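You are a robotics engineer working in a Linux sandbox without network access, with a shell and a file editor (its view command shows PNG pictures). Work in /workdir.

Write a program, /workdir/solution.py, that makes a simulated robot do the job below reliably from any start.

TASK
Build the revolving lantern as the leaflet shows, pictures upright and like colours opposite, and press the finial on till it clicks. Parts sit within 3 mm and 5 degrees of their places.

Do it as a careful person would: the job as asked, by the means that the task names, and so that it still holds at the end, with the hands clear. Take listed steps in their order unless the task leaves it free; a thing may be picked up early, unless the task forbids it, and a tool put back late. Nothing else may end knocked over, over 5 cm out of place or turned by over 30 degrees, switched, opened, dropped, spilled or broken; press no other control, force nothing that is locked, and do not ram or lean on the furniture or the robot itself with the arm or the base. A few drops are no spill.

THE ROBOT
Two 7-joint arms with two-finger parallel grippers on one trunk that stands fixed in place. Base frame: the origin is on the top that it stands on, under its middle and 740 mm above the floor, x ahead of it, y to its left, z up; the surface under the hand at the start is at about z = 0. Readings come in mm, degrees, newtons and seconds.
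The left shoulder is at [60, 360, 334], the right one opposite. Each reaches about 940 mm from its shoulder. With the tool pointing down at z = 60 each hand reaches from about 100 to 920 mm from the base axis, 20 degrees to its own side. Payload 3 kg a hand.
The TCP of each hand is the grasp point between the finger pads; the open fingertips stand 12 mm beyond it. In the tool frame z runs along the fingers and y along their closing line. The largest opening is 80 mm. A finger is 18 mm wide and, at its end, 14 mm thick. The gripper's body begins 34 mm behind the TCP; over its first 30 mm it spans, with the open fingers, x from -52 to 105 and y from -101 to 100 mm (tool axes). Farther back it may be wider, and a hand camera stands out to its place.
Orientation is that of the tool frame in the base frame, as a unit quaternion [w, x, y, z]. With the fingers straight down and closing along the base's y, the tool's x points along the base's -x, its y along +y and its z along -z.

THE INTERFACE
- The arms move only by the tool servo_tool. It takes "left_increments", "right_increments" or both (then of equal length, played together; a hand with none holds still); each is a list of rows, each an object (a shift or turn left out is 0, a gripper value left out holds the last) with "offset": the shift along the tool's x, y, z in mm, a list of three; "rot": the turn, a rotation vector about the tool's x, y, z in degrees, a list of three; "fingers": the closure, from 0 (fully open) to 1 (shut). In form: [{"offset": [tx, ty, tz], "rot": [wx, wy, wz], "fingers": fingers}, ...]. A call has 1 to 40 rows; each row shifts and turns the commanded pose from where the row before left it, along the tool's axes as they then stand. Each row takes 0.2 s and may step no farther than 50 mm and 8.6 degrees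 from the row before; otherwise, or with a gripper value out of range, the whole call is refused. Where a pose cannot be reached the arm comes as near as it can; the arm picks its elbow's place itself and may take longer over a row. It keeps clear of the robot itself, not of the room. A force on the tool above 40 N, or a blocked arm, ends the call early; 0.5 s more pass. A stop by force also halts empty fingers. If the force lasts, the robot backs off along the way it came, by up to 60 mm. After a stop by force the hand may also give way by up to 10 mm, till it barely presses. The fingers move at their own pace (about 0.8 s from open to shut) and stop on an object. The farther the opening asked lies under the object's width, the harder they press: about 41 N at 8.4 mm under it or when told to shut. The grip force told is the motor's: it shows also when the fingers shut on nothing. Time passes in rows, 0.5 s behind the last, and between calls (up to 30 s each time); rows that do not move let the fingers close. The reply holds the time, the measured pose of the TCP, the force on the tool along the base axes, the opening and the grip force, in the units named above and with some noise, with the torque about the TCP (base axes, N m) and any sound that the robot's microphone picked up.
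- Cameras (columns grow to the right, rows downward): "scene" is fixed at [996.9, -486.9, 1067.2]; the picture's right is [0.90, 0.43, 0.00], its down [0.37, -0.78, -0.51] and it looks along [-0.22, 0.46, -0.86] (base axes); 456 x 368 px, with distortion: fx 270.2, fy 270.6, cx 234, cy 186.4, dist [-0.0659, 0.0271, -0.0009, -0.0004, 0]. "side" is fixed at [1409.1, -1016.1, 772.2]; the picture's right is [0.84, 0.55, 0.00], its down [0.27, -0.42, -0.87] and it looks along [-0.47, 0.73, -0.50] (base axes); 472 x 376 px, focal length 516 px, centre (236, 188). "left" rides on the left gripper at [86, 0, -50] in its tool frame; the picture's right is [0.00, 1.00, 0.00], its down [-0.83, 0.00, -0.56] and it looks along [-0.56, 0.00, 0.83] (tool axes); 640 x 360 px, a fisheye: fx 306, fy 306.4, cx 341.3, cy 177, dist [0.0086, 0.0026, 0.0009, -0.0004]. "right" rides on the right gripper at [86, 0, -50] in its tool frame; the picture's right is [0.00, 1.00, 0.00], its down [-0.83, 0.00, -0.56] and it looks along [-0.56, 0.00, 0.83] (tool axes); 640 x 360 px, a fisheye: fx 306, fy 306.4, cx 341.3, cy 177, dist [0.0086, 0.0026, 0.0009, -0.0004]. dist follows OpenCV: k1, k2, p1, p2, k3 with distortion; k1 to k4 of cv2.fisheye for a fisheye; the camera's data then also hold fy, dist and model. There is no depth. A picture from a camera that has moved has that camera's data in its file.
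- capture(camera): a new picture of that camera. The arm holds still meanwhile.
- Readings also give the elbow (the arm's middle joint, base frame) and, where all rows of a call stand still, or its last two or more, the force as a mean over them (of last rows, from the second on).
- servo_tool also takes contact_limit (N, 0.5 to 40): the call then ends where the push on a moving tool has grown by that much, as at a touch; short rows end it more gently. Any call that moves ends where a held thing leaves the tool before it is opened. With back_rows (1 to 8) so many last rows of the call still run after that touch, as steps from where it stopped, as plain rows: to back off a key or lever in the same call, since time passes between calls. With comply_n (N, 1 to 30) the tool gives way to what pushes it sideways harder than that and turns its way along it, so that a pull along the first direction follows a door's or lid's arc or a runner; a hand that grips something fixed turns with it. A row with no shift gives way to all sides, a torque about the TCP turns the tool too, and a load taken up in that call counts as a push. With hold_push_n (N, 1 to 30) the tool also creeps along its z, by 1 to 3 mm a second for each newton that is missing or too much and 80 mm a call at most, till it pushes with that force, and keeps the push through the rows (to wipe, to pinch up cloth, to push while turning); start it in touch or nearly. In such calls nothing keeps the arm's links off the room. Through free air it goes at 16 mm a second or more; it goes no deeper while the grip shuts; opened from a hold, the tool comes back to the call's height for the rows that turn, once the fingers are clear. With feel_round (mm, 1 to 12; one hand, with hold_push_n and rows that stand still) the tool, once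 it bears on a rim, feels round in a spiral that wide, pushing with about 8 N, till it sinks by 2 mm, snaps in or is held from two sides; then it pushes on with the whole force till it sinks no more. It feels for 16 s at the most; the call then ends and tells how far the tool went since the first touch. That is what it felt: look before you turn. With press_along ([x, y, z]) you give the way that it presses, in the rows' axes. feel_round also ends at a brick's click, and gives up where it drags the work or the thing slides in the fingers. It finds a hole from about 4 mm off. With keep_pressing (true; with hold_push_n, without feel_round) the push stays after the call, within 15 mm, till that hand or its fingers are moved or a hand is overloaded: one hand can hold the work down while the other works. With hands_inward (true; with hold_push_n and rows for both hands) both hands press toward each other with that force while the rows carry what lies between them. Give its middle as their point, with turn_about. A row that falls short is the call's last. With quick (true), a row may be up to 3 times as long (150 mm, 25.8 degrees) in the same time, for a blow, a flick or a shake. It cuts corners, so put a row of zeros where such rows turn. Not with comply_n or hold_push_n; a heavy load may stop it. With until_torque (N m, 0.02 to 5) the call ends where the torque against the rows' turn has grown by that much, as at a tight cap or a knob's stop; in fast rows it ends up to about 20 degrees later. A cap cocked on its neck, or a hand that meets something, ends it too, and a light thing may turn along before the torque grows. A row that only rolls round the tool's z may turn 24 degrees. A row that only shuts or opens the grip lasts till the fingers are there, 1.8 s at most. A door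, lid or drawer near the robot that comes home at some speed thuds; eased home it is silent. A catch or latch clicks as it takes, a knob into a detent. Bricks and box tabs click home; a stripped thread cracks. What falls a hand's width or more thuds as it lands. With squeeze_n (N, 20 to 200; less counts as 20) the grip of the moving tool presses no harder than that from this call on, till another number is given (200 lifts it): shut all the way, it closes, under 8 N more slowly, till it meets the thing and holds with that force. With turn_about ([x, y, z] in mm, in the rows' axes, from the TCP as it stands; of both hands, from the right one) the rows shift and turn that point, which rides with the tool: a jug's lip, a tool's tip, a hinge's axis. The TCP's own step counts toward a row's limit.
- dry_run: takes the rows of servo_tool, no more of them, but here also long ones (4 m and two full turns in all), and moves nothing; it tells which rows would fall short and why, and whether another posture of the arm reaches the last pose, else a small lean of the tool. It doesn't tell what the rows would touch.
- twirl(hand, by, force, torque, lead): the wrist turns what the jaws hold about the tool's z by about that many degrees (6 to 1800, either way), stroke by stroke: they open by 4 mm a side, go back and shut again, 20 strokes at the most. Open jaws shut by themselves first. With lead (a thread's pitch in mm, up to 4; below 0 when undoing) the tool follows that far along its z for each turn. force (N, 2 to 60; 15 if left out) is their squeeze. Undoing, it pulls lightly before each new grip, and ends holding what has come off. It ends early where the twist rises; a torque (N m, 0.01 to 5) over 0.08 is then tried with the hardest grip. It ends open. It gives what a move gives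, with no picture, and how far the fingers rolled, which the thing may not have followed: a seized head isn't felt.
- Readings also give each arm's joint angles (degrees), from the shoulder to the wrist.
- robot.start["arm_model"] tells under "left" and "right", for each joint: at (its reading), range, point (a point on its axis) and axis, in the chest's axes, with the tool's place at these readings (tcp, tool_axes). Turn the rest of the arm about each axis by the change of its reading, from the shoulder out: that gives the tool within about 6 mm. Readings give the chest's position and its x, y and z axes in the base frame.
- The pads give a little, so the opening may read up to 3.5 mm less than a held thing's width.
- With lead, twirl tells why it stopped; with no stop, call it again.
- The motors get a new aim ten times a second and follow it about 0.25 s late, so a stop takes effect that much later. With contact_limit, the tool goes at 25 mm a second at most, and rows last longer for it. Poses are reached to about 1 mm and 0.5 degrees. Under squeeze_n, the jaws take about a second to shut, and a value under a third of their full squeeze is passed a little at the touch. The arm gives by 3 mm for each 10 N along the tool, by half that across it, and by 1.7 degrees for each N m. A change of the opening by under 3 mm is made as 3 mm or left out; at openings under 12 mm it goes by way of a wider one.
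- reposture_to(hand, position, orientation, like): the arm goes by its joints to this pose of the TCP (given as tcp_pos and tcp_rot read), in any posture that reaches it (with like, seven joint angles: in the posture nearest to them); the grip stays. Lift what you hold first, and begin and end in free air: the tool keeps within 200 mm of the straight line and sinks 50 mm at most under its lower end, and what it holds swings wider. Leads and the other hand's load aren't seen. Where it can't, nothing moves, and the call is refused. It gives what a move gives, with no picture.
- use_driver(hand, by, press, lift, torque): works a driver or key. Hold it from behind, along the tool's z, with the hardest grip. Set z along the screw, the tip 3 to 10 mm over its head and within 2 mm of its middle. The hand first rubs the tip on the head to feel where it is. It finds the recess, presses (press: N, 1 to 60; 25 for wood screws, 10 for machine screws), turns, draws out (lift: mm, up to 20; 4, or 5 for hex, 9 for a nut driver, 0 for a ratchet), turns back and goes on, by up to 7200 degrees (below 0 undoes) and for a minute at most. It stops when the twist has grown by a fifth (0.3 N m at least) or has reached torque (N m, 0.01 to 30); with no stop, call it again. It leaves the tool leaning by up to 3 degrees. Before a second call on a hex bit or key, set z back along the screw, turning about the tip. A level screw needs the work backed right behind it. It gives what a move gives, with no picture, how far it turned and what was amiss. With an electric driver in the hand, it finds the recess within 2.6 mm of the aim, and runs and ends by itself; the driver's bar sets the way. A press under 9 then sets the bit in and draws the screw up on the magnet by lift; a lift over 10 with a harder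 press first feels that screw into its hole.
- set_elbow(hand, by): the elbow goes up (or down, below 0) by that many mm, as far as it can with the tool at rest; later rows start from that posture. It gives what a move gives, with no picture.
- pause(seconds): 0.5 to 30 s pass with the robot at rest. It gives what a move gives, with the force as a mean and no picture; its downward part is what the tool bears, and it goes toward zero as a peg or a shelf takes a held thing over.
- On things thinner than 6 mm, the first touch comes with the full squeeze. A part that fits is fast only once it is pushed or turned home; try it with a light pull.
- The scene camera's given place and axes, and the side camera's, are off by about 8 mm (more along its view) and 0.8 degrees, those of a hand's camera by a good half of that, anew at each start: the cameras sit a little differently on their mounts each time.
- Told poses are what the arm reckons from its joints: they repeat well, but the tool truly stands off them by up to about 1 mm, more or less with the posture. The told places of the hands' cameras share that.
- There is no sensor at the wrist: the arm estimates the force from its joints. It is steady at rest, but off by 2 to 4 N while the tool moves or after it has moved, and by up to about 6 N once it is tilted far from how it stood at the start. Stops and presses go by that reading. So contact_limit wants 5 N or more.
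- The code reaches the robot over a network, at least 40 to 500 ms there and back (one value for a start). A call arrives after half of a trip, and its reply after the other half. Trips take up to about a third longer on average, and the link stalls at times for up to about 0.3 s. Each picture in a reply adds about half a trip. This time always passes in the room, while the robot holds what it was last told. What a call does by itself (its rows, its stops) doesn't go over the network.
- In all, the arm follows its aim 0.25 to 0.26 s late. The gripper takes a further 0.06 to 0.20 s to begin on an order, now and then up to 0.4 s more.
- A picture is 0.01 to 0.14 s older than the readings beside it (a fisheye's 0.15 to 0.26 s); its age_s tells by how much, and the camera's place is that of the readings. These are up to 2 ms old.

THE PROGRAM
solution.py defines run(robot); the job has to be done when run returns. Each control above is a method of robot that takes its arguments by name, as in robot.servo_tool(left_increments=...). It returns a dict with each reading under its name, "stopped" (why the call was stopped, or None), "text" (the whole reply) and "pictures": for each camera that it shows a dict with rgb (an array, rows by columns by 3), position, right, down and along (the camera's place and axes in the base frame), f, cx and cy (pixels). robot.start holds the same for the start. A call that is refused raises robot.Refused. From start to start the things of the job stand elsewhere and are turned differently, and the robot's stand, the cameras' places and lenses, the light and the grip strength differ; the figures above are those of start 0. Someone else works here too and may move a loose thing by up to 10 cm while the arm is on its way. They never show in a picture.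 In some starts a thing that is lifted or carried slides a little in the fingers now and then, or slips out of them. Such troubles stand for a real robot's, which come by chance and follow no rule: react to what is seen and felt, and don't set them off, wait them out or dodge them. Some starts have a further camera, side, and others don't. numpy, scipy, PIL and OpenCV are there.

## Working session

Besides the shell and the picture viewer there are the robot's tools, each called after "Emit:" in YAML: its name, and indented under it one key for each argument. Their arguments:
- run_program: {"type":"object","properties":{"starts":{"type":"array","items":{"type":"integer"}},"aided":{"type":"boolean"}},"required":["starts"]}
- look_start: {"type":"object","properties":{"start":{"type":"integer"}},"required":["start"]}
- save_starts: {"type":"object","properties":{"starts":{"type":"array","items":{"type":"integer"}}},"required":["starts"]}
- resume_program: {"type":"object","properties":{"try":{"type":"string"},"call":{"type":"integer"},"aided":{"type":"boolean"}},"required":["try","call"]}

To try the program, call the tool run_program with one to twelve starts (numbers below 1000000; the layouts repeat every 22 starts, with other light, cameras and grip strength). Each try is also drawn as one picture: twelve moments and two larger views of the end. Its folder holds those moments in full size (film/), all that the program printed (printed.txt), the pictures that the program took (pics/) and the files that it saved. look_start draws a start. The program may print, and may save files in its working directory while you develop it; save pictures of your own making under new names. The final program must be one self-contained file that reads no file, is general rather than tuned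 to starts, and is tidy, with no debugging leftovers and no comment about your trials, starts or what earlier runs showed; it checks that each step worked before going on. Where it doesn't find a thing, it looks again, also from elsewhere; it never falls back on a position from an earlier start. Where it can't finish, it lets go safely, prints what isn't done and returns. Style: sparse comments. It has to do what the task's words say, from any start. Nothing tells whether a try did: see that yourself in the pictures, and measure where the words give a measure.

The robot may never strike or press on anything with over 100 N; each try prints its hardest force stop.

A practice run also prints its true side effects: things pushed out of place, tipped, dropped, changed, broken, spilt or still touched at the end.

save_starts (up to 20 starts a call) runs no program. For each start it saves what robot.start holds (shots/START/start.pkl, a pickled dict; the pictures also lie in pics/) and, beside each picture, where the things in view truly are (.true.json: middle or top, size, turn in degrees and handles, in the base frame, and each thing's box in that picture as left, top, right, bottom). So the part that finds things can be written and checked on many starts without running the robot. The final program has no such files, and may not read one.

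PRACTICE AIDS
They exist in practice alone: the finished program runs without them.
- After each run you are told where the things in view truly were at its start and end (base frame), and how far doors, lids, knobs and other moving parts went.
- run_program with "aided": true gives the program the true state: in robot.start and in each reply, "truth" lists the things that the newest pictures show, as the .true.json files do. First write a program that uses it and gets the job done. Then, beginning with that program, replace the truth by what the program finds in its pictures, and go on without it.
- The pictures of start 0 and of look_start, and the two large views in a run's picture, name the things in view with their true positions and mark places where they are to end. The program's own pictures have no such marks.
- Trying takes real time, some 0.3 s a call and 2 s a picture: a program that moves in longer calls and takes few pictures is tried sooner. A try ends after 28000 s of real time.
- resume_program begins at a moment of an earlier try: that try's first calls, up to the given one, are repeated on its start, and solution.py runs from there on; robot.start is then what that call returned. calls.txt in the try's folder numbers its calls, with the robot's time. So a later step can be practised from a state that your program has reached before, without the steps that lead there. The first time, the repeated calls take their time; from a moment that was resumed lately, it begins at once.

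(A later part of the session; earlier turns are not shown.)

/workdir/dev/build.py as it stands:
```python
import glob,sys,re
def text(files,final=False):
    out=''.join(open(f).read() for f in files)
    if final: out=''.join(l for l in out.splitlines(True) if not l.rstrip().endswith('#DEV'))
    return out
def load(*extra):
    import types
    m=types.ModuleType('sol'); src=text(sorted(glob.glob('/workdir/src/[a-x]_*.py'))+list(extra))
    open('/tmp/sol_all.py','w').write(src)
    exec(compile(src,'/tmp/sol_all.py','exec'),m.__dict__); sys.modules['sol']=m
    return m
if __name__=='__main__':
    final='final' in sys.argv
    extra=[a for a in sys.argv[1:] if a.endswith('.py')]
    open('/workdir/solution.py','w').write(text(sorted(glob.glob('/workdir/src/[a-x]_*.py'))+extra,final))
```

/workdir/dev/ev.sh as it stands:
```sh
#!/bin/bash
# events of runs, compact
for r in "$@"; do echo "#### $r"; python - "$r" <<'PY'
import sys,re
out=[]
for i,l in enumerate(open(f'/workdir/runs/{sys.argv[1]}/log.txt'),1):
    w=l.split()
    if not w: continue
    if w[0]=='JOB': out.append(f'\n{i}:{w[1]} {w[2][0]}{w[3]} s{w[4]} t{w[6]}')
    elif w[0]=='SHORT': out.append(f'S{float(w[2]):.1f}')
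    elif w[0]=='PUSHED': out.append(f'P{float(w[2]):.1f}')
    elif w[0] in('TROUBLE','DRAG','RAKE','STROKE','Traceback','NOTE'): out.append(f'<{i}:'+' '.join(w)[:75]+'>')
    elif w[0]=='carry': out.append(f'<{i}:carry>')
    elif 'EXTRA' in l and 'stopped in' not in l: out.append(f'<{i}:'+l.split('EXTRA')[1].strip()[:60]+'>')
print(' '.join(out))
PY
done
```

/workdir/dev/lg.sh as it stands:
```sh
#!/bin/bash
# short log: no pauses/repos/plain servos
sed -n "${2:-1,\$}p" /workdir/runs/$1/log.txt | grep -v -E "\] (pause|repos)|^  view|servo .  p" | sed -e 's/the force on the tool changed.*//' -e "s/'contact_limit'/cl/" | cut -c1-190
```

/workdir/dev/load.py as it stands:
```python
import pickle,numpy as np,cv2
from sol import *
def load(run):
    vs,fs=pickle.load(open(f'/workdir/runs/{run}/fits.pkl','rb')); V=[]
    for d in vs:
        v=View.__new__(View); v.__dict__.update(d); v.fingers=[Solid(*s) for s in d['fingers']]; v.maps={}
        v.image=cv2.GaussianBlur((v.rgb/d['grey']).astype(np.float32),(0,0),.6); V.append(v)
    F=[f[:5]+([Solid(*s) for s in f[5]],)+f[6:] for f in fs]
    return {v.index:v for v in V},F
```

View /workdir/view/v.png

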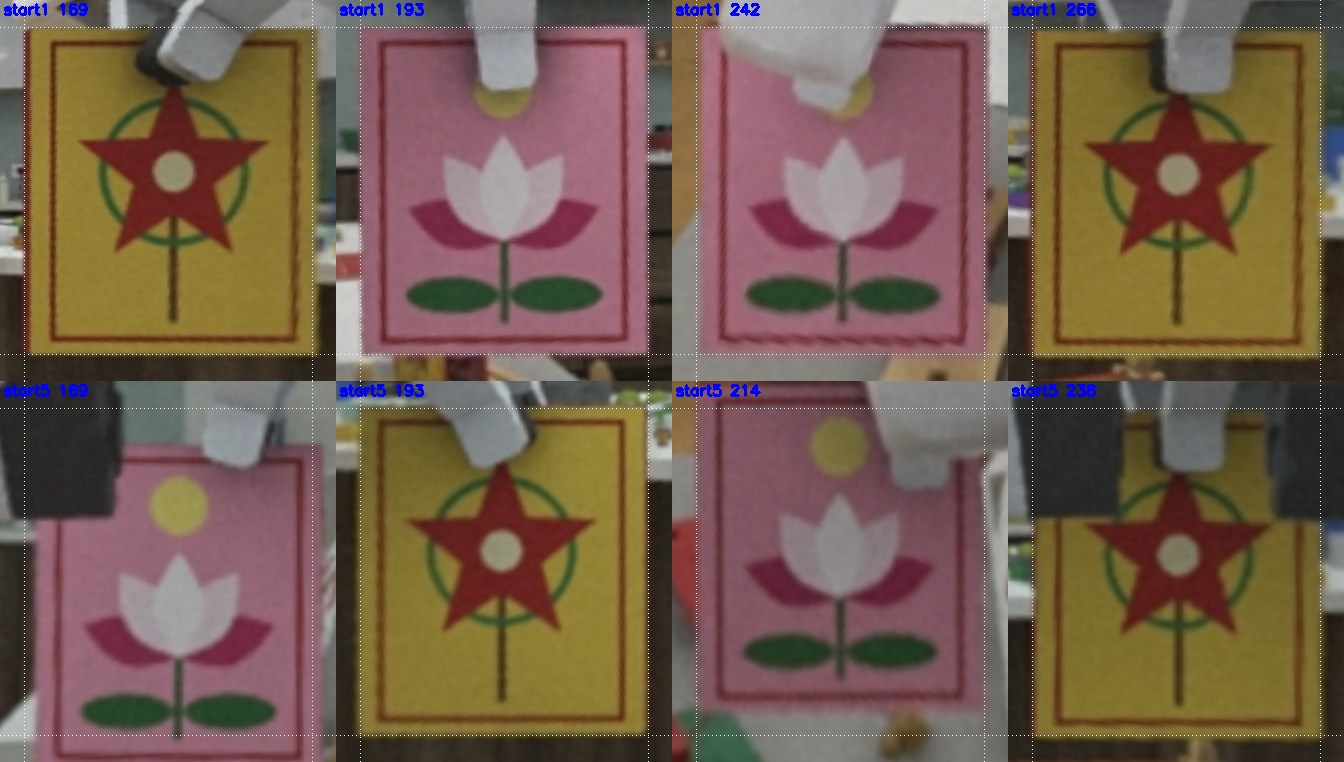

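```bash
cd /workdir && dev/lg.sh 018_start5 322,376 | grep -v lantern | cut -c1-150; echo; dev/lg.sh 018_start5 500,562 | grep -v lantern | cut -c1-150;  dev/lg.sh 018_start5 584,625 | grep -v lantern | cut -c1-150
```

```text
  fit 96 post stand v[52] share 0.97 d[ 0.45 -2.4  -0.   -0.    0.   -0.13] at [744.16 162.06  -0.  ] yaw 84.4 lean 0.0
  fit 97 post v[52] share 0.93 d[ 0.01  0.   -0.   -0.07  0.26 -0.04] at [740.28 122.26   7.  ] yaw 84.4 lean 0.3
  [203 347.3] servo r {cl: 8} p[740.2 122.7 120.1] F[-0.1 -0.3 -0.4] M[0.07 0.01 0.  ] g29.7  
NOTE witness 0.37 [-225.56  130.23  218.55]
  fit 101 post v[53, 54] share 0.83 d[-0.39 -1.42 -0.54 -0.09  0.07 -0.07] at [ 777.91 -104.47   46.27] yaw 100.1 lean 0.2
  fit 102 post v[53, 54] share 0.84 d[-0.32 -1.5  -0.6  -0.12  0.02 -0.02] at [ 777.87 -104.47   46.29] yaw 100.0 lean 0.2
  fit 106 post v[55, 56] share 0.84 d[-0.17 -1.53 -0.3   0.07  0.02 -0.17] at [ 777.74 -104.87   26.94] yaw 99.2 lean 0.2
  fit 107 post v[55, 56] share 0.84 d[ 0.03 -1.63 -0.43  0.03 -0.12 -0.1 ] at [ 777.69 -104.83   26.95] yaw 99.2 lean 0.3
  [219 370.4] servo r {cl: 6} p[ 776.4 -106.   120. ] F[0.6 0.8 0.1] M[-0.2   0.01  0.02] g16.1 stopped in row 7 (right hand): 
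  fit 111 post v[57, 58] share 0.68 d[-0.24 -1.35 -0.18  0.34 -0.01 -0.29] at [ 777.54 -105.52    7.27] yaw 99.6 lean 0.1
  fit 112 post v[57, 58] share 0.84 d[-0.28 -1.92 -0.24 -0.03  0.05 -0.09] at [ 777.3  -105.67    7.34] yaw 99.6 lean 0.3
NOTE slid
   SHORT post#0 0.6824373224772842 [0.88 0.08]
  fit 116 post v[59, 60] share 0.87 d[-0.39  0.11 -0.02  0.05  0.07 -0.13] at [ 777.04 -106.02    6.48] yaw 99.1 lean 0.1
  fit 117 post v[59, 60] share 0.90 d[-1.7   0.08  0.35  0.02  0.91 -0.04] at [ 777.28 -107.31    6.86] yaw 99.2 lean 0.9

  fit 162 panel stand v[79] share 0.89 d[ 0.33  0.16 -0.   -0.   -0.    0.1 ] at [791.82 372.65  -0.  ] yaw 79.6 lean 0.0
  fit 163 panel v[79] share 0.64 d[-0.32  1.51  0.    4.33 -0.    0.36] at [735.67 382.58   7.95] yaw 80.0 lean 2.3
  fit 164 panel v[79] share 0.91 d[-0.79  1.45  0.    2.32 -0.    0.24] at [735.65 382.11   8.  ] yaw 79.9 lean 2.3
  fit 165 panel v[79] share 0.90 d[-0.75  1.48  0.    0.34 -0.    0.23] at [735.63 382.15   8.05] yaw 79.9 lean 2.3
  [302 495.9] servo l {cl: 8} p[744.  405.1 109.4] F[-2.2  0.6  0.4] M[-0.07 -0.12  0.  ] g15.0  
NOTE witness 0.68 [  -0.   -319.5   116.29]
  fit 169 panel v[80, 81] share 0.30 d[ 1.03  0.46 -0.26 -0.19  1.1   0.06] at [ 719.84 -115.81  167.14] yaw -170.9 lean 0.9
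  fit 170 panel v[80, 81] share 0.78 d[ 6.46  0.99 11.35  0.4  -0.27  0.08] at [ 720.12 -116.34  155.11] yaw -171.0 lean 0.5
NOTE slid
  fit 174 panel v[82, 83] share 0.73 d[-0.07 -0.02 -0.07 -0.03  0.17 -0.03] at [ 722.32 -114.45  146.64] yaw -171.2 lean 0.1
  fit 175 panel v[82, 83] share 0.74 d[-0.25 -0.02 -0.13 -0.03  0.3  -0.04] at [ 722.22 -114.47  146.7 ] yaw -171.2 lean 0.1
  [318 527.5] servo l {cl: 6} p[ 703.2 -117.2  140.1] F[-0.3  1.   0.6] M[-0.04  0.04  0.12] g3.1  
  [319 529.1] servo l {cl: 6} p[ 703.1 -118.1  131.1] F[-0.5  2.   5.7] M[-0.07  0.21  0.07] g3.1  
  fit 179 panel v[84, 85] share 0.30 d[ 0.02  0.01  0.06  0.01  0.02 -0.03] at [ 724.23 -114.14   16.51] yaw -171.1 lean 0.2
  fit 180 panel v[84, 85] share 0.66 d[ 1.24 -0.03  4.78 -0.    1.73  0.  ] at [ 720.85 -114.66   11.05] yaw -171.1 lean 1.6
NOTE slid
   SHORT panel#3 -4.69088862668184 [0.8  0.16]
  fit 184 panel v[86, 87] share 0.65 d[ 0.   -0.41  0.04  0.17 -0.01  0.13] at [ 723.32 -114.15   15.9 ] yaw -170.8 lean 0.2
  fit 185 panel v[86, 87] share 0.91 d[-0.   -0.48 -5.42  0.12  0.11 -0.  ] at [ 723.31 -114.08   10.44] yaw -171.0 lean 0.2
TROUBLE the panel does not sit right
NOTE witness 0.38 [-255.   -147.22  170.  ]
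  fit 193 panel v[89, 90] share 0.70 d[ 0.97  0.72 -0.49  0.25  0.21  0.13] at [767.81 -52.3  166.1 ] yaw -81.0 lean 0.2
  fit 194 panel v[89, 90] share 0.76 d[ 2.06  0.96 -0.4   0.42 -0.47 -0.09] at [767.65 -52.6  165.57] yaw -80.9 lean 0.5
  fit 198 panel v[91, 92] share 0.56 d[ 1.06  0.62 -0.12  0.22  0.26  0.19] at [766.96 -53.42 147.33] yaw -81.0 lean 0.3
  fit 199 panel v[91, 92] share 0.73 d[ 2.02  0.91  0.13  0.42 -0.4  -0.21] at [766.68 -53.88 146.69] yaw -80.8 lean 0.5
NOTE slid
  [352 584.2] servo l {cl: 6} p[766.2 -56.7 128.7] F[-2.3  2.5 -0.8] M[-0.18 -0.2   0.07] g4.0  
  [353 586.1] servo l {cl: 6} p[766.9 -56.5 121.9] F[-2.3  1.6  0.4] M[-0.12 -0.15  0.08] g4.0 stopped in row 4 (left hand): 
  fit 203 panel v[93, 94] share 0.08 d[ 0.01 -0.01  0.03  0.    0.02  0.  ] at [765.68 -55.09  17.68] yaw -80.7 lean 0.2
  fit 204 panel v[93, 94] share 0.14 d[ 0.2  -0.01  0.44  0.    0.81  0.  ] at [765.45 -53.66  17.25] yaw -80.7 lean 0.8
   SHORT panel#0 0.7887424286413705 [-0.74 -0.32]
  fit 208 panel v[95, 96] share 0.70 d[ 0.   -0.41  0.01  0.19  0.01  0.18] at [766.52 -55.47  16.84] yaw -81.0 lean 0.2
  fit 209 panel v[95, 96] share 0.68 d[ 0.   -0.37  0.53  0.21 -0.17  0.2 ] at [766.57 -55.46  17.36] yaw -80.9 lean 0.3
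```

```bash
cd /workdir && dev/lg.sh 018_start5 871,960 | cut -c1-150 | tail -42; ls runs/018_start5 runs/018_start5/film | head -40
```

```text
JOB roof right 0 0.96 tilt 0
  fit 300 roof v[133] share 0.83 d[ 1.56 -1.24 -0.   -0.   -0.    2.35] at [ 823.08 -244.48   -0.  ] yaw 35.6 lean 0.0
  [501 824.3] servo r {cl: 8} p[ 822.9 -245.    47.9] F[0.2 0.7 1.3] M[-0.15  0.1   0.1 ] g46.2  
NOTE witness 0.26 [-308.61   82.69  116.29]
  fit 301 lantern v[134] share 0.85 d[-0.12 -0.17 -1.61 -0.09 -0.07 -0.13] at [714.62 -56.34  -1.61] yaw 8.9 lean 0.1
  fit 302 lantern v[134] share 0.85 d[-0.12 -0.16 -1.62 -0.09 -0.07 -0.13] at [714.62 -56.33  -1.62] yaw 8.9 lean 0.1
  fit 303 lantern v[135] share 0.49 d[ 0.68 -0.21 -0.49  0.07  0.01 -0.08] at [715.33 -56.44  -2.1 ] yaw 8.8 lean 0.1
  fit 304 roof v[134, 135] share 0.62 d[-0.47 -1.52 -0.29  0.02 -0.07 -0.24] at [715.91 -54.58 170.49] yaw 9.2 lean 0.3
  fit 305 roof v[134, 135] share 0.62 d[-0.5  -1.58 -0.25 -0.02 -0.06 -0.26] at [715.93 -54.55 170.46] yaw 9.2 lean 0.3
  fit 306 frame v[134, 135] share 0.69 d[ 0.25  0.13 -0.05 -0.   -0.   -0.01] at [714.45 -56.11 126.34] yaw 98.9 lean 0.0
  fit 307 lantern v[136] share 0.78 d[ 0.    0.11  0.13  0.03 -0.01 -0.03] at [714.61 -56.23  -1.48] yaw 8.9 lean 0.0
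  fit 308 lantern v[136] share 0.78 d[ 0.06  0.18  0.18  0.06 -0.04 -0.04] at [714.65 -56.15  -1.43] yaw 8.9 lean 0.1
  fit 309 lantern v[137] share 0.51 d[ 0.38 -0.1  -0.49  0.03  0.01 -0.02] at [715.   -56.27  -1.96] yaw 8.9 lean 0.1
  fit 310 roof v[136, 137] share 0.59 d[-0.6  -1.5  -0.28 -0.01 -0.03 -0.22] at [714.52 -56.21 147.07] yaw 9.1 lean 0.2
  fit 311 roof v[136, 137] share 0.60 d[-0.6  -1.62 -0.26 -0.1  -0.07 -0.24] at [714.56 -56.18 147.05] yaw 9.1 lean 0.3
  [517 851.5] servo r {cl: 6} p[713.8 -56.6 179.9] F[ 0.6  0.3 -0.8] M[ 0.   -0.03 -0.03] g26.0 stopped in row 6 (right hand): 
  fit 312 lantern v[138] share 0.79 d[-0.55  0.24  0.37  0.14 -0.06 -0.04] at [714.03 -56.08  -1.1 ] yaw 8.8 lean 0.1
  fit 313 lantern v[138] share 0.83 d[-0.43  0.56  0.15  0.23 -0.08 -0.03] at [714.1  -55.74  -1.33] yaw 8.8 lean 0.2
  fit 314 lantern v[139] share 0.41 d[-1.35 -0.17  3.24 -0.01  0.12  0.04] at [712.71 -56.46   2.13] yaw 8.9 lean 0.1
  fit 315 roof v[138, 139] share 0.53 d[-1.08 -1.11  0.95  0.11  0.22 -0.25] at [713.75 -55.27 131.05] yaw 8.6 lean 0.3
  fit 316 roof v[138, 139] share 0.55 d[-1.11 -1.36  0.99 -0.07  0.23 -0.29] at [713.85 -55.24 131.02] yaw 8.6 lean 0.2
   SHORT roof 0.19782633351067602 [-0.33  0.42]
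  fit 317 lantern v[140] share 0.90 d[ 0.69 -0.13 -0.16  0.13  0.03  0.11] at [714.73 -56.1   -1.26] yaw 8.9 lean 0.1
  fit 318 lantern v[140] share 0.89 d[ 0.82  0.08 -0.27  0.21 -0.03  0.1 ] at [714.83 -55.87  -1.38] yaw 8.9 lean 0.2
  fit 319 lantern v[141] share 0.49 d[ 0.51 -0.38 -0.65  0.03 -0.   -0.04] at [715.29 -56.39  -1.92] yaw 8.9 lean 0.2
  fit 320 roof v[140, 141] share 0.67 d[-0.2  -0.25  0.72  0.18  0.11 -0.33] at [714.41 -56.15 131.41] yaw 8.6 lean 0.2
  fit 321 roof v[140, 141] share 0.71 d[-0.2  -0.31  0.98  0.14  0.07 -0.35] at [714.42 -56.21 131.67] yaw 8.6 lean 0.2
== roof0 call 523 t 859.1
PLANS [('finial', 'r', 0, 0.73)]
JOB finial right 0 0.73 tilt 70
  fit 322 finial v[142] share 0.69 d[ 1.19 -0.19  0.    0.   -0.   -1.02] at [ 694.05 -331.91   13.59] yaw -140.0 lean 109.0
  [534 878.3] servo r {cl: 8} p[ 704.5 -323.1   15.4] F[ 0.4  1.6 -1.6] M[-0.28  0.19  0.24] g42.0  
NOTE witness 0.27 [-179.41  179.41   92.35]
  fit 323 lantern v[143] share 0.24 d[-1.02 -5.42 -0.44  0.02  0.1  -1.51] at [714.56 -61.61  -0.44] yaw 7.4 lean 0.1
  fit 324 lantern v[143] share 0.24 d[-1.02 -5.46 -0.44  0.02  0.1  -1.48] at [714.57 -61.65  -0.44] yaw 7.5 lean 0.1
TROUBLE the base is not where it was
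runs/018_start5:
calls.txt
cp_drum0.pkl
cp_frame0.pkl
cp_light0.pkl
cp_panel0.pkl
cp_panel1.pkl
cp_panel2.pkl
cp_panel3.pkl
cp_post0.pkl
cp_post1.pkl
cp_post2.pkl
cp_post3.pkl
cp_roof0.pkl
cp_spindle0.pkl
cp_survey.pkl
film
film.png
fits.pkl
log.txt
pics
printed.txt
solution.py
text.txt

runs/018_start5/film:
00_0s.png
01_39s.png
02_93s.png
03_132s.png
04_188s.png
05_262s.png
06_403s.png
07_556s.png
08_729s.png
09_856s.png
10_1002s.png
11_1135s.png
```

```bash
cd /workdir/dev && python fv.py 018_start5 x1.25 v143 v144 v140 v141 v142 v145
```

```text
(no output)
```

View /workdir/view/v.png

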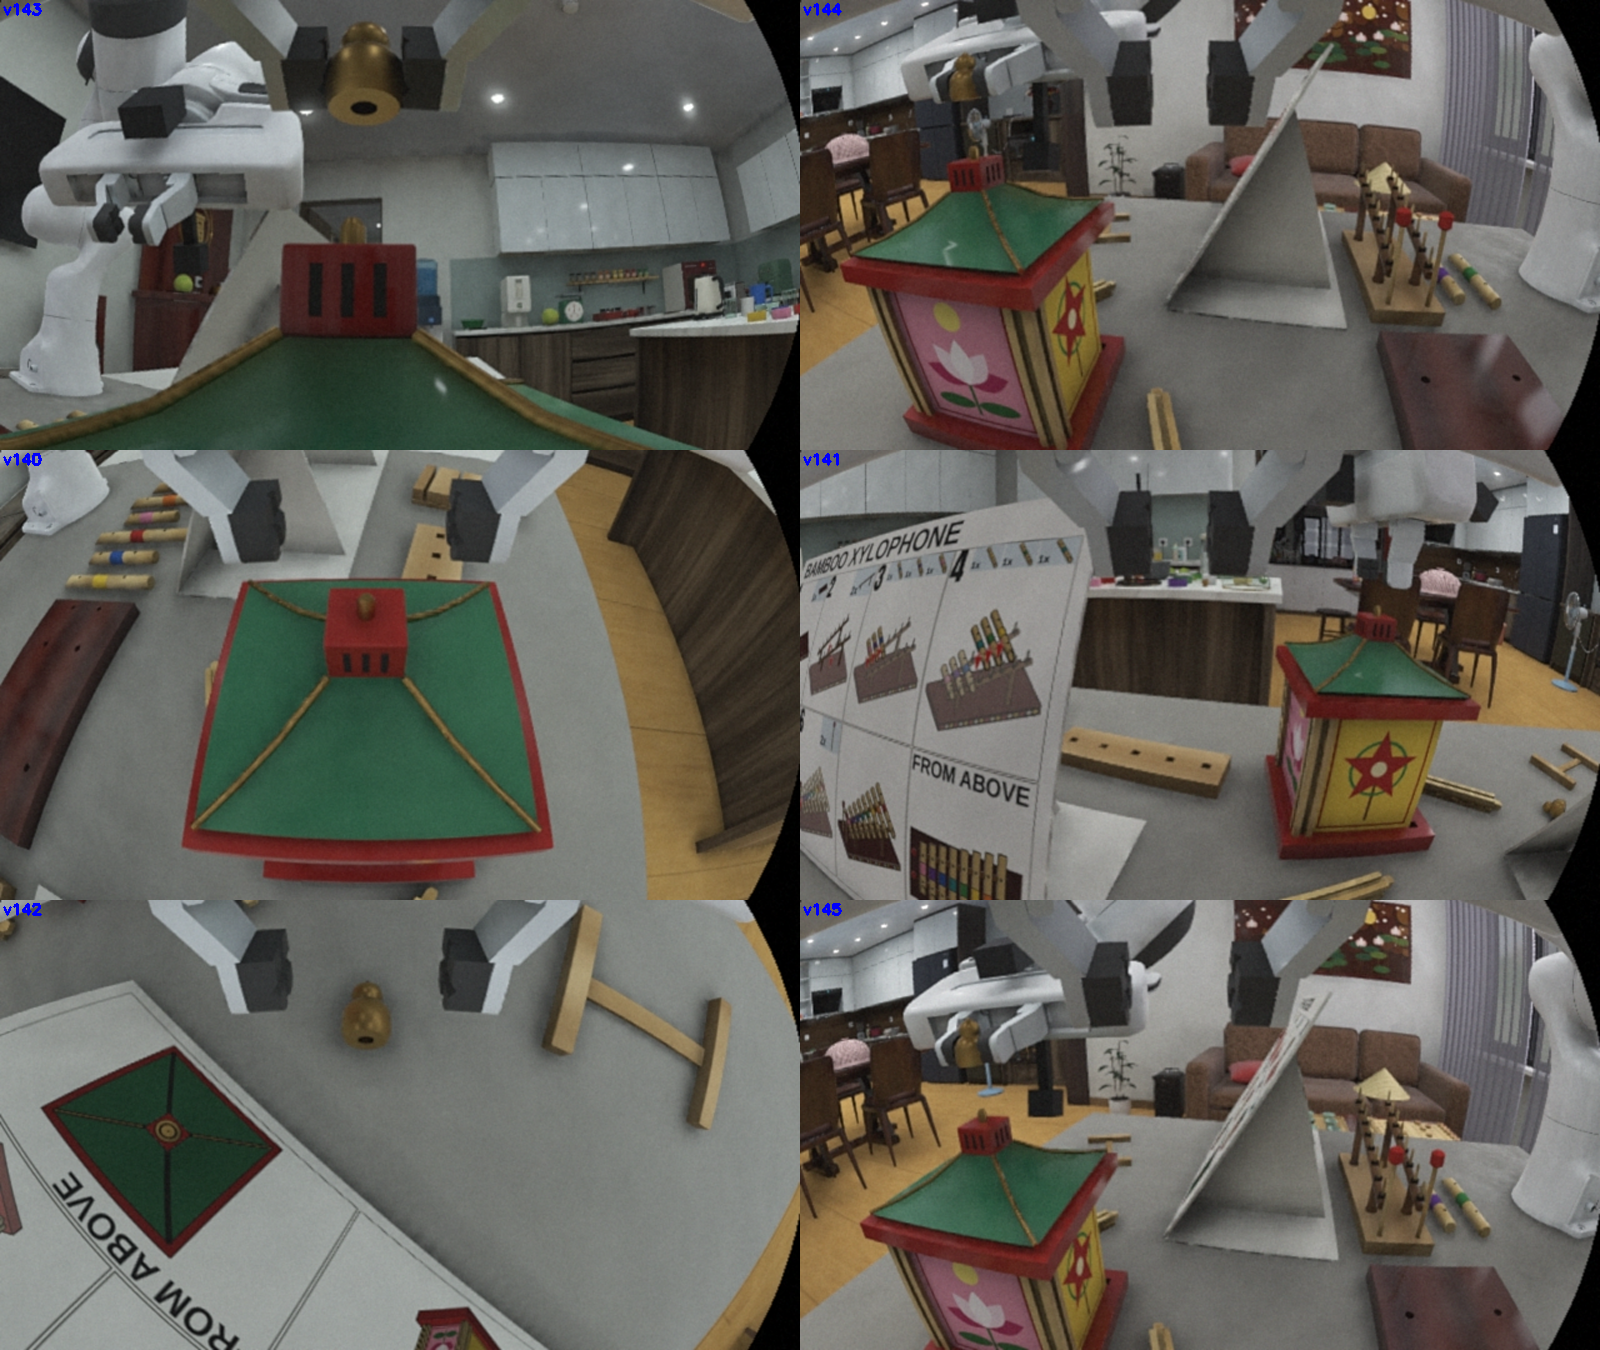

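```bash
cd /workdir && dev/ev.sh 018_start0 018_start13 | cut -c1-300; dev/lg.sh 018_start0 40,150 | cut -c1-150 | grep -v "^  fit.*light" | tail -52
```

```text
#### 018_start0
<44:RAKE finial 0.07009476858776176 ('right', 'post#0') 1> <57:STROKE 0.2879655666298456 0.22772274238827334 [ 935.25 -168.4 2.5 ] [-38.64> <67:NOTE refused 3> <90:NOTE witness 0.39 [-154.54 154.54 260.46]> S9.7 S10.0 S9.8 S9.8 S9.7 S9.9 <185:NOTE slid> S7.5 P7.5 S7.4 P7.4 S7.5 P7.3 S7.2 P7.3 <260:T
#### 018_start13

45:light l0 s0.15 t-10 <59:NOTE refused 3> <63:NOTE witness 0.61 [ 65.67 -245.07 92.35]> S0.3 
105:spindle r0 s0.83 t30 <120:NOTE witness 0.67 [147.22 255. 170. ]> S0.4 
163:drum l0 s0.77 t30 <177:NOTE witness 0.96 [ 126.86 -219.73 92.35]> S1.7 P1.7 <230:DRAG post stand post#0 right [36. 2. 0.] 0.44 0.0 0.77> <249:TROUBLE the post stand is not where it was> <264:DRAG post stand post#0 left [35. 10. 0.] 0.542 0.004 0.91> 
282:post#1 l1 s0.95 t-5 <297:NOTE witness 0.43 [ 225.92 -225.92 116.29]> S0.4 
339:post#2 l3 s0.86 t-10 <357:NOTE witness 0.5 [ 0. -253.72 92.35]> S0.0 
399:post#3 l2 s0.86 t5 <417:NOTE witness 0.57 [ 126.86 -219.73 92.35]> S0.3 
459:post#0 l0 s0.95 t0 <476:NOTE witness 0.35 [-225.92 -225.92 116.29]> S0.3 <520:DRAG panel stand panel#1 left [ 30. -11. -0.] 0.453 0.008 0.96> 
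547:panel#3 l2 s0.79 t-10 <564:NOTE witness 0.78 [ 126.86 -219.73 92.35]> S-0.2 <605:TROUBLE the panel does not sit right> 
609:panel#3 r2 s0.76 t5 <623:NOTE witness 0.35 [-225.92 225.92 116.29]> <633:NOTE slid> <654:NOTE slid> S-1.1 <666:TROUBLE the panel does not show in its place> <717:TROUBLE the panel is nowhere to be seen> 
721:panel#0 l1 s0.83 t-10 <738:NOTE witness 0.53 [-208.21 -208.21 170. ]> <745:TROUBLE the base is not where it was> <762:NOTE witness 0.16 [ -82.69 -308.61 116.29]> S0.8 
804:panel#0 l3 s0.84 t-10 <822:NOTE witness 0.47 [ -76.21 -284.42 170. ]> S16.3 S15.7 S15.9 S15.6 S15.2 S15.1 S15.3 S15.3 S15.4 S15.1 S15.0 S15.0 S15.0 S15.0 <995:TROUBLE the panel does not go into its place> <1000:NOTE witness 0.16 [ -82.69 -308.61 116.29]> S18.6 S0.6 <1051:TROUBLE the panel does n
  [55 111.3] servo r {cl: 6} p[ 935.1 -168.   121.8] F[-0.2  1.5  1.2] M[-0.07  0.08 -0.03] g15.4 stopped in row 13 (right hand): 
  [56 115.6] servo r {cl: 8} p[ 897.4 -179.5  121.9] F[ 1.   1.  -0.7] M[ 0.06 -0.1  -0.03] g15.4  
NOTE refused 3
  fit 2 finial v[13, 14, 15] share 0.93 d[ 0.72 -0.04  0.    0.    0.    5.48] at [ 890.29 -189.99   13.59] yaw -24.5 lean 109.0
  fit 3 finial v[13, 14, 15] share 0.53 d[-1.95 -2.31 -0.    0.    0.   -6.82] at [ 865.76 -178.3    13.59] yaw 143.2 lean 109.0
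  fit 4 finial v[13, 14, 15] share 0.22 d[-2.75  0.68  0.   -0.   -0.   -5.32] at [952.24 -34.97  13.59] yaw 84.7 lean 109.0
  fit 5 finial v[13, 14, 15] share 0.24 d[-0.07 -0.79 -0.    0.    0.    4.68] at [952.24 -63.69  13.59] yaw -85.3 lean 109.0
  fit 6 finial v[13, 14, 15] share 0.20 d[-1.32 -1.73  0.    0.    0.   15.72] at [ 954.16 -335.37   13.59] yaw -89.3 lean 109.0
  fit 7 finial v[13, 14, 15] share 0.30 d[-1.54  0.79 -0.   -0.   -0.    2.47] at [ 957.9  -306.88   13.59] yaw 77.5 lean 109.0
  fit 8 finial v[14, 15] share 0.33 d[-0.47  1.57 -0.    0.    0.    9.57] at [ 741.73 -294.17   13.59] yaw 174.6 lean 109.0
  fit 9 finial v[14, 15] share 0.52 d[ 0.57 -0.03  0.    0.   -0.    7.56] at [ 766.81 -299.71   13.59] yaw -7.4 lean 109.0
  fit 10 finial v[13, 14, 15] share 0.25 d[ 2.46  1.01 -0.    0.    0.   13.17] at [ 952.1  -237.     13.59] yaw -91.8 lean 109.0
  fit 11 finial v[13, 14, 15] share 0.21 d[-0.65 -0.57 -0.    0.    0.    8.93] at [ 955.36 -213.22   13.59] yaw 83.9 lean 109.0
  fit 12 finial v[13, 14, 15] share 0.21 d[ 1.11 -0.67 -0.    0.    0.   17.26] at [ 954.01 -148.73   13.59] yaw -87.7 lean 109.0
  fit 13 finial v[13, 14, 15] share 0.18 d[-2.35 -1.14 -0.    0.   -0.    4.86] at [ 955.88 -121.52   13.59] yaw 79.9 lean 109.0
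NOTE witness 0.39 [-154.54  154.54  260.46]
  fit 14 lantern v[16] share 0.98 d[ 1.1  -0.22 -0.53 -0.01  0.03  0.06] at [776.35 211.95  -0.53] yaw 79.2 lean 0.0
  fit 15 lantern v[16] share 0.98 d[ 1.16 -0.23 -0.55 -0.01  0.03  0.06] at [776.37 212.01  -0.55] yaw 79.2 lean 0.0
  fit 16 lantern v[17] share 0.88 d[-0.52  0.23  0.03  0.01 -0.02  0.02] at [776.03 211.48  -0.5 ] yaw 79.2 lean 0.0
  fit 17 post v[16, 17] share 0.70 d[-0.62  0.61  0.73  0.03 -0.43  0.05] at [769.64 174.17  66.73] yaw 79.1 lean 0.4
  fit 18 post v[16, 17] share 0.72 d[ 2.43  0.63  4.18  0.03 -0.28  0.02] at [769.65 174.14  62.14] yaw 79.1 lean 0.2
  fit 19 lantern v[18] share 1.00 d[-0.01  0.17 -0.15  0.    0.   -0.08] at [776.19 211.97  -0.68] yaw 79.1 lean 0.0
  fit 20 lantern v[18] share 1.00 d[ 0.49  0.18 -0.36  0.02  0.01 -0.1 ] at [776.27 212.46  -0.89] yaw 79.1 lean 0.0
  fit 21 lantern v[19] share 0.87 d[-0.57  0.16  0.28  0.01  0.01  0.05] at [775.93 211.44  -0.4 ] yaw 79.1 lean 0.0
  fit 22 post v[18, 19] share 0.65 d[ 0.18  0.63 -0.22 -0.04  0.51  0.1 ] at [768.55 169.86  26.54] yaw 79.0 lean 1.0
  fit 23 post v[18, 19] share 0.67 d[-0.57  0.71  1.62  0.02  2.27  0.03] at [768.36 168.24  25.85] yaw 79.0 lean 2.7
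  [80 148.9] servo r {cl: 6} p[769.7 172.7 128.8] F[1.6 2.1 2.1] M[-0.33  0.01  0.26] g15.4 stopped in row 4 (right hand): 
  fit 24 lantern v[20] share 0.88 d[ 0.02 -0.03 -0.16 -0.   -0.   -0.03] at [776.22 211.98  -0.84] yaw 79.1 lean 0.0
  fit 25 lantern v[20] share 0.99 d[ 3.48 -0.03 -0.36 -0.02 -0.02 -0.03] at [776.88 215.38  -1.04] yaw 79.1 lean 0.0
  fit 26 lantern v[21] share 0.87 d[1.54 0.05 0.17 0.   0.06 0.05] at [776.47 213.5   -0.68] yaw 79.1 lean 0.1
  fit 27 post v[20, 21] share 0.61 d[ 0.04  0.64  0.07 -0.07  0.06  0.12] at [768.49 174.48  15.84] yaw 79.6 lean 0.8
  fit 28 post v[20, 21] share 0.62 d[ 0.29  0.67  0.74 -0.02  2.09  0.06] at [767.96 170.82  15.2 ] yaw 79.6 lean 1.3
   SHORT post#0 9.665299246679993 [0.03 0.3 ]
  [85 153.7] servo r {cl: 6} p[769.8 172.4 129. ] F[1.6 1.1 0.1] M[-0.18  0.04  0.28] g15.4 stopped in row 4 (right hand): 
  fit 29 lantern v[22] share 0.99 d[ 0.13 -0.02 -0.08 -0.   -0.02  0.03] at [776.27 212.1   -0.92] yaw 79.1 lean 0.0
  fit 30 lantern v[22] share 0.99 d[ 1.38 -0.03 -0.37 -0.01 -0.01  0.05] at [776.51 213.33  -1.21] yaw 79.1 lean 0.0
  fit 31 lantern v[23] share 0.87 d[-0.08  0.04  0.35  0.02  0.04  0.07] at [776.21 212.04  -0.57] yaw 79.2 lean 0.0
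  fit 32 post v[22, 23] share 0.62 d[-0.05  0.66  0.11 -0.06  0.1   0.12] at [768.86 172.29  16.06] yaw 79.6 lean 0.4
  fit 33 post v[22, 23] share 0.67 d[ 0.25  0.7   1.34 -0.02  2.5   0.07] at [768.22 168.27  15.07] yaw 79.6 lean 2.8
   SHORT post#0 9.985891716198822 [0.16 0.17]
  [90 158.3] servo r {cl: 6} p[770.5 171.8 128.8] F[0.  0.3 1. ] M[-0.22 -0.12  0.1 ] g15.4 stopped in row 3 (right hand): 
  fit 34 lantern v[24] share 0.99 d[ 0.07 -0.48 -0.07  0.   -0.01  0.27] at [776.76 212.08  -0.99] yaw 79.4 lean 0.0
  fit 35 lantern v[24] share 1.00 d[ 0.98 -0.51 -0.25  0.01 -0.01  0.34] at [776.96 212.97  -1.17] yaw 79.4 lean 0.0
  fit 36 lantern v[25] share 0.89 d[-0.04  0.01  0.49  0.02  0.04  0.05] at [776.74 212.04  -0.5 ] yaw 79.4 lean 0.0
  fit 37 post v[24, 25] share 0.67 d[-0.04  0.57  0.1  -0.09  0.01  0.14] at [770.47 173.45  15.86] yaw 79.2 lean 0.5
  fit 38 post v[24, 25] share 0.66 d[ 0.8   0.59  1.04 -0.07  0.14  0.1 ] at [770.53 173.27  14.6 ] yaw 79.2 lean 0.4
   SHORT post#0 9.842546877889788 [ 0.67 -0.2 ]
  [95 163.2] servo r {cl: 6} p[768.8 172.5 128.8] F[ 1.2 -0.3  1.9] M[-0.12 -0.04  0.19] g15.4 stopped in row 4 (right hand): 
  fit 39 lantern v[26] share 0.99 d[ 0.1   0.54  0.01 -0.   -0.02 -0.24] at [776.24 212.28  -0.98] yaw 79.1 lean 0.0
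  fit 40 lantern v[26] share 0.99 d[ 1.77  0.56 -0.13 -0.02 -0.02 -0.29] at [776.53 213.93  -1.12] yaw 79.1 lean 0.0
  fit 41 lantern v[27] share 0.88 d[-0.34  0.03  0.45  0.03  0.03  0.04] at [776.15 211.96  -0.53] yaw 79.2 lean 0.0
  fit 42 post v[26, 27] share 0.63 d[-0.15  0.57  0.23 -0.09  0.06  0.14] at [768.21 172.84  15.84] yaw 79.6 lean 0.3
```

```bash
cd /workdir/dev && python fv.py 018_start0 x4 17 22 27 27r x2 v16 v20 && grep -n "fit 0 \|fit 1 \|^  \[4[0-9] " ../runs/018_start0/log.txt | cut -c1-170
```

```text
40:  [40 71.6] pause l  p[789.9 428.6 339.7] F[-1.3 -1.7  1.5] M[-0.06 -0.05  0.19] g80.0  
45:  [42 88.1] repos l  p[519.7 470.  439.8] F[-0.3 -1.8  2.5] M[0.19 0.01 0.1 ] g80.0  
46:  [43 89.7] servo r  p[ 520.1 -469.8  439.7] F[-0.3  1.2  0.3] M[-0.11 -0.01  0.05] g29.8  
47:  [44 93.0] repos r  p[770.1 172.4 180.1] F[ 1.3 -0.4 -1.1] M[ 0.1  -0.08  0.23] g29.8  
48:  [45 94.2] pause r  p[770.1 172.2 180. ] F[ 1.4 -0.6 -1.1] M[ 0.11 -0.04  0.23] g29.8  
50:  fit 0 post stand v[12] share 0.97 d[-0.7   1.12 -0.   -0.    0.   -0.11] at [775.93 210.92  -0.  ] yaw 79.1 lean 0.0
51:  fit 1 post v[12] share 0.65 d[ 0.   -0.01 -0.   -0.07  0.08  0.27] at [768.39 171.64   7.  ] yaw 79.4 lean 0.1
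52:  [47 95.9] servo r  p[768.1 172.  147.7] F[ 0.8  1.3 -2. ] M[ 0.01 -0.03  0.2 ] g29.8  
53:  [48 97.8] servo r {'contact_limit': 8} p[768.4 171.2 119.9] F[1.5 1.7 0.8] M[-0.13  0.02  0.26] g29.8  
54:  [49 99.2] servo r  p[768.4 171.2 119.9] F[ 0.2  0.9 -0.4] M[ 0.   -0.13  0.1 ] g16.0  
```

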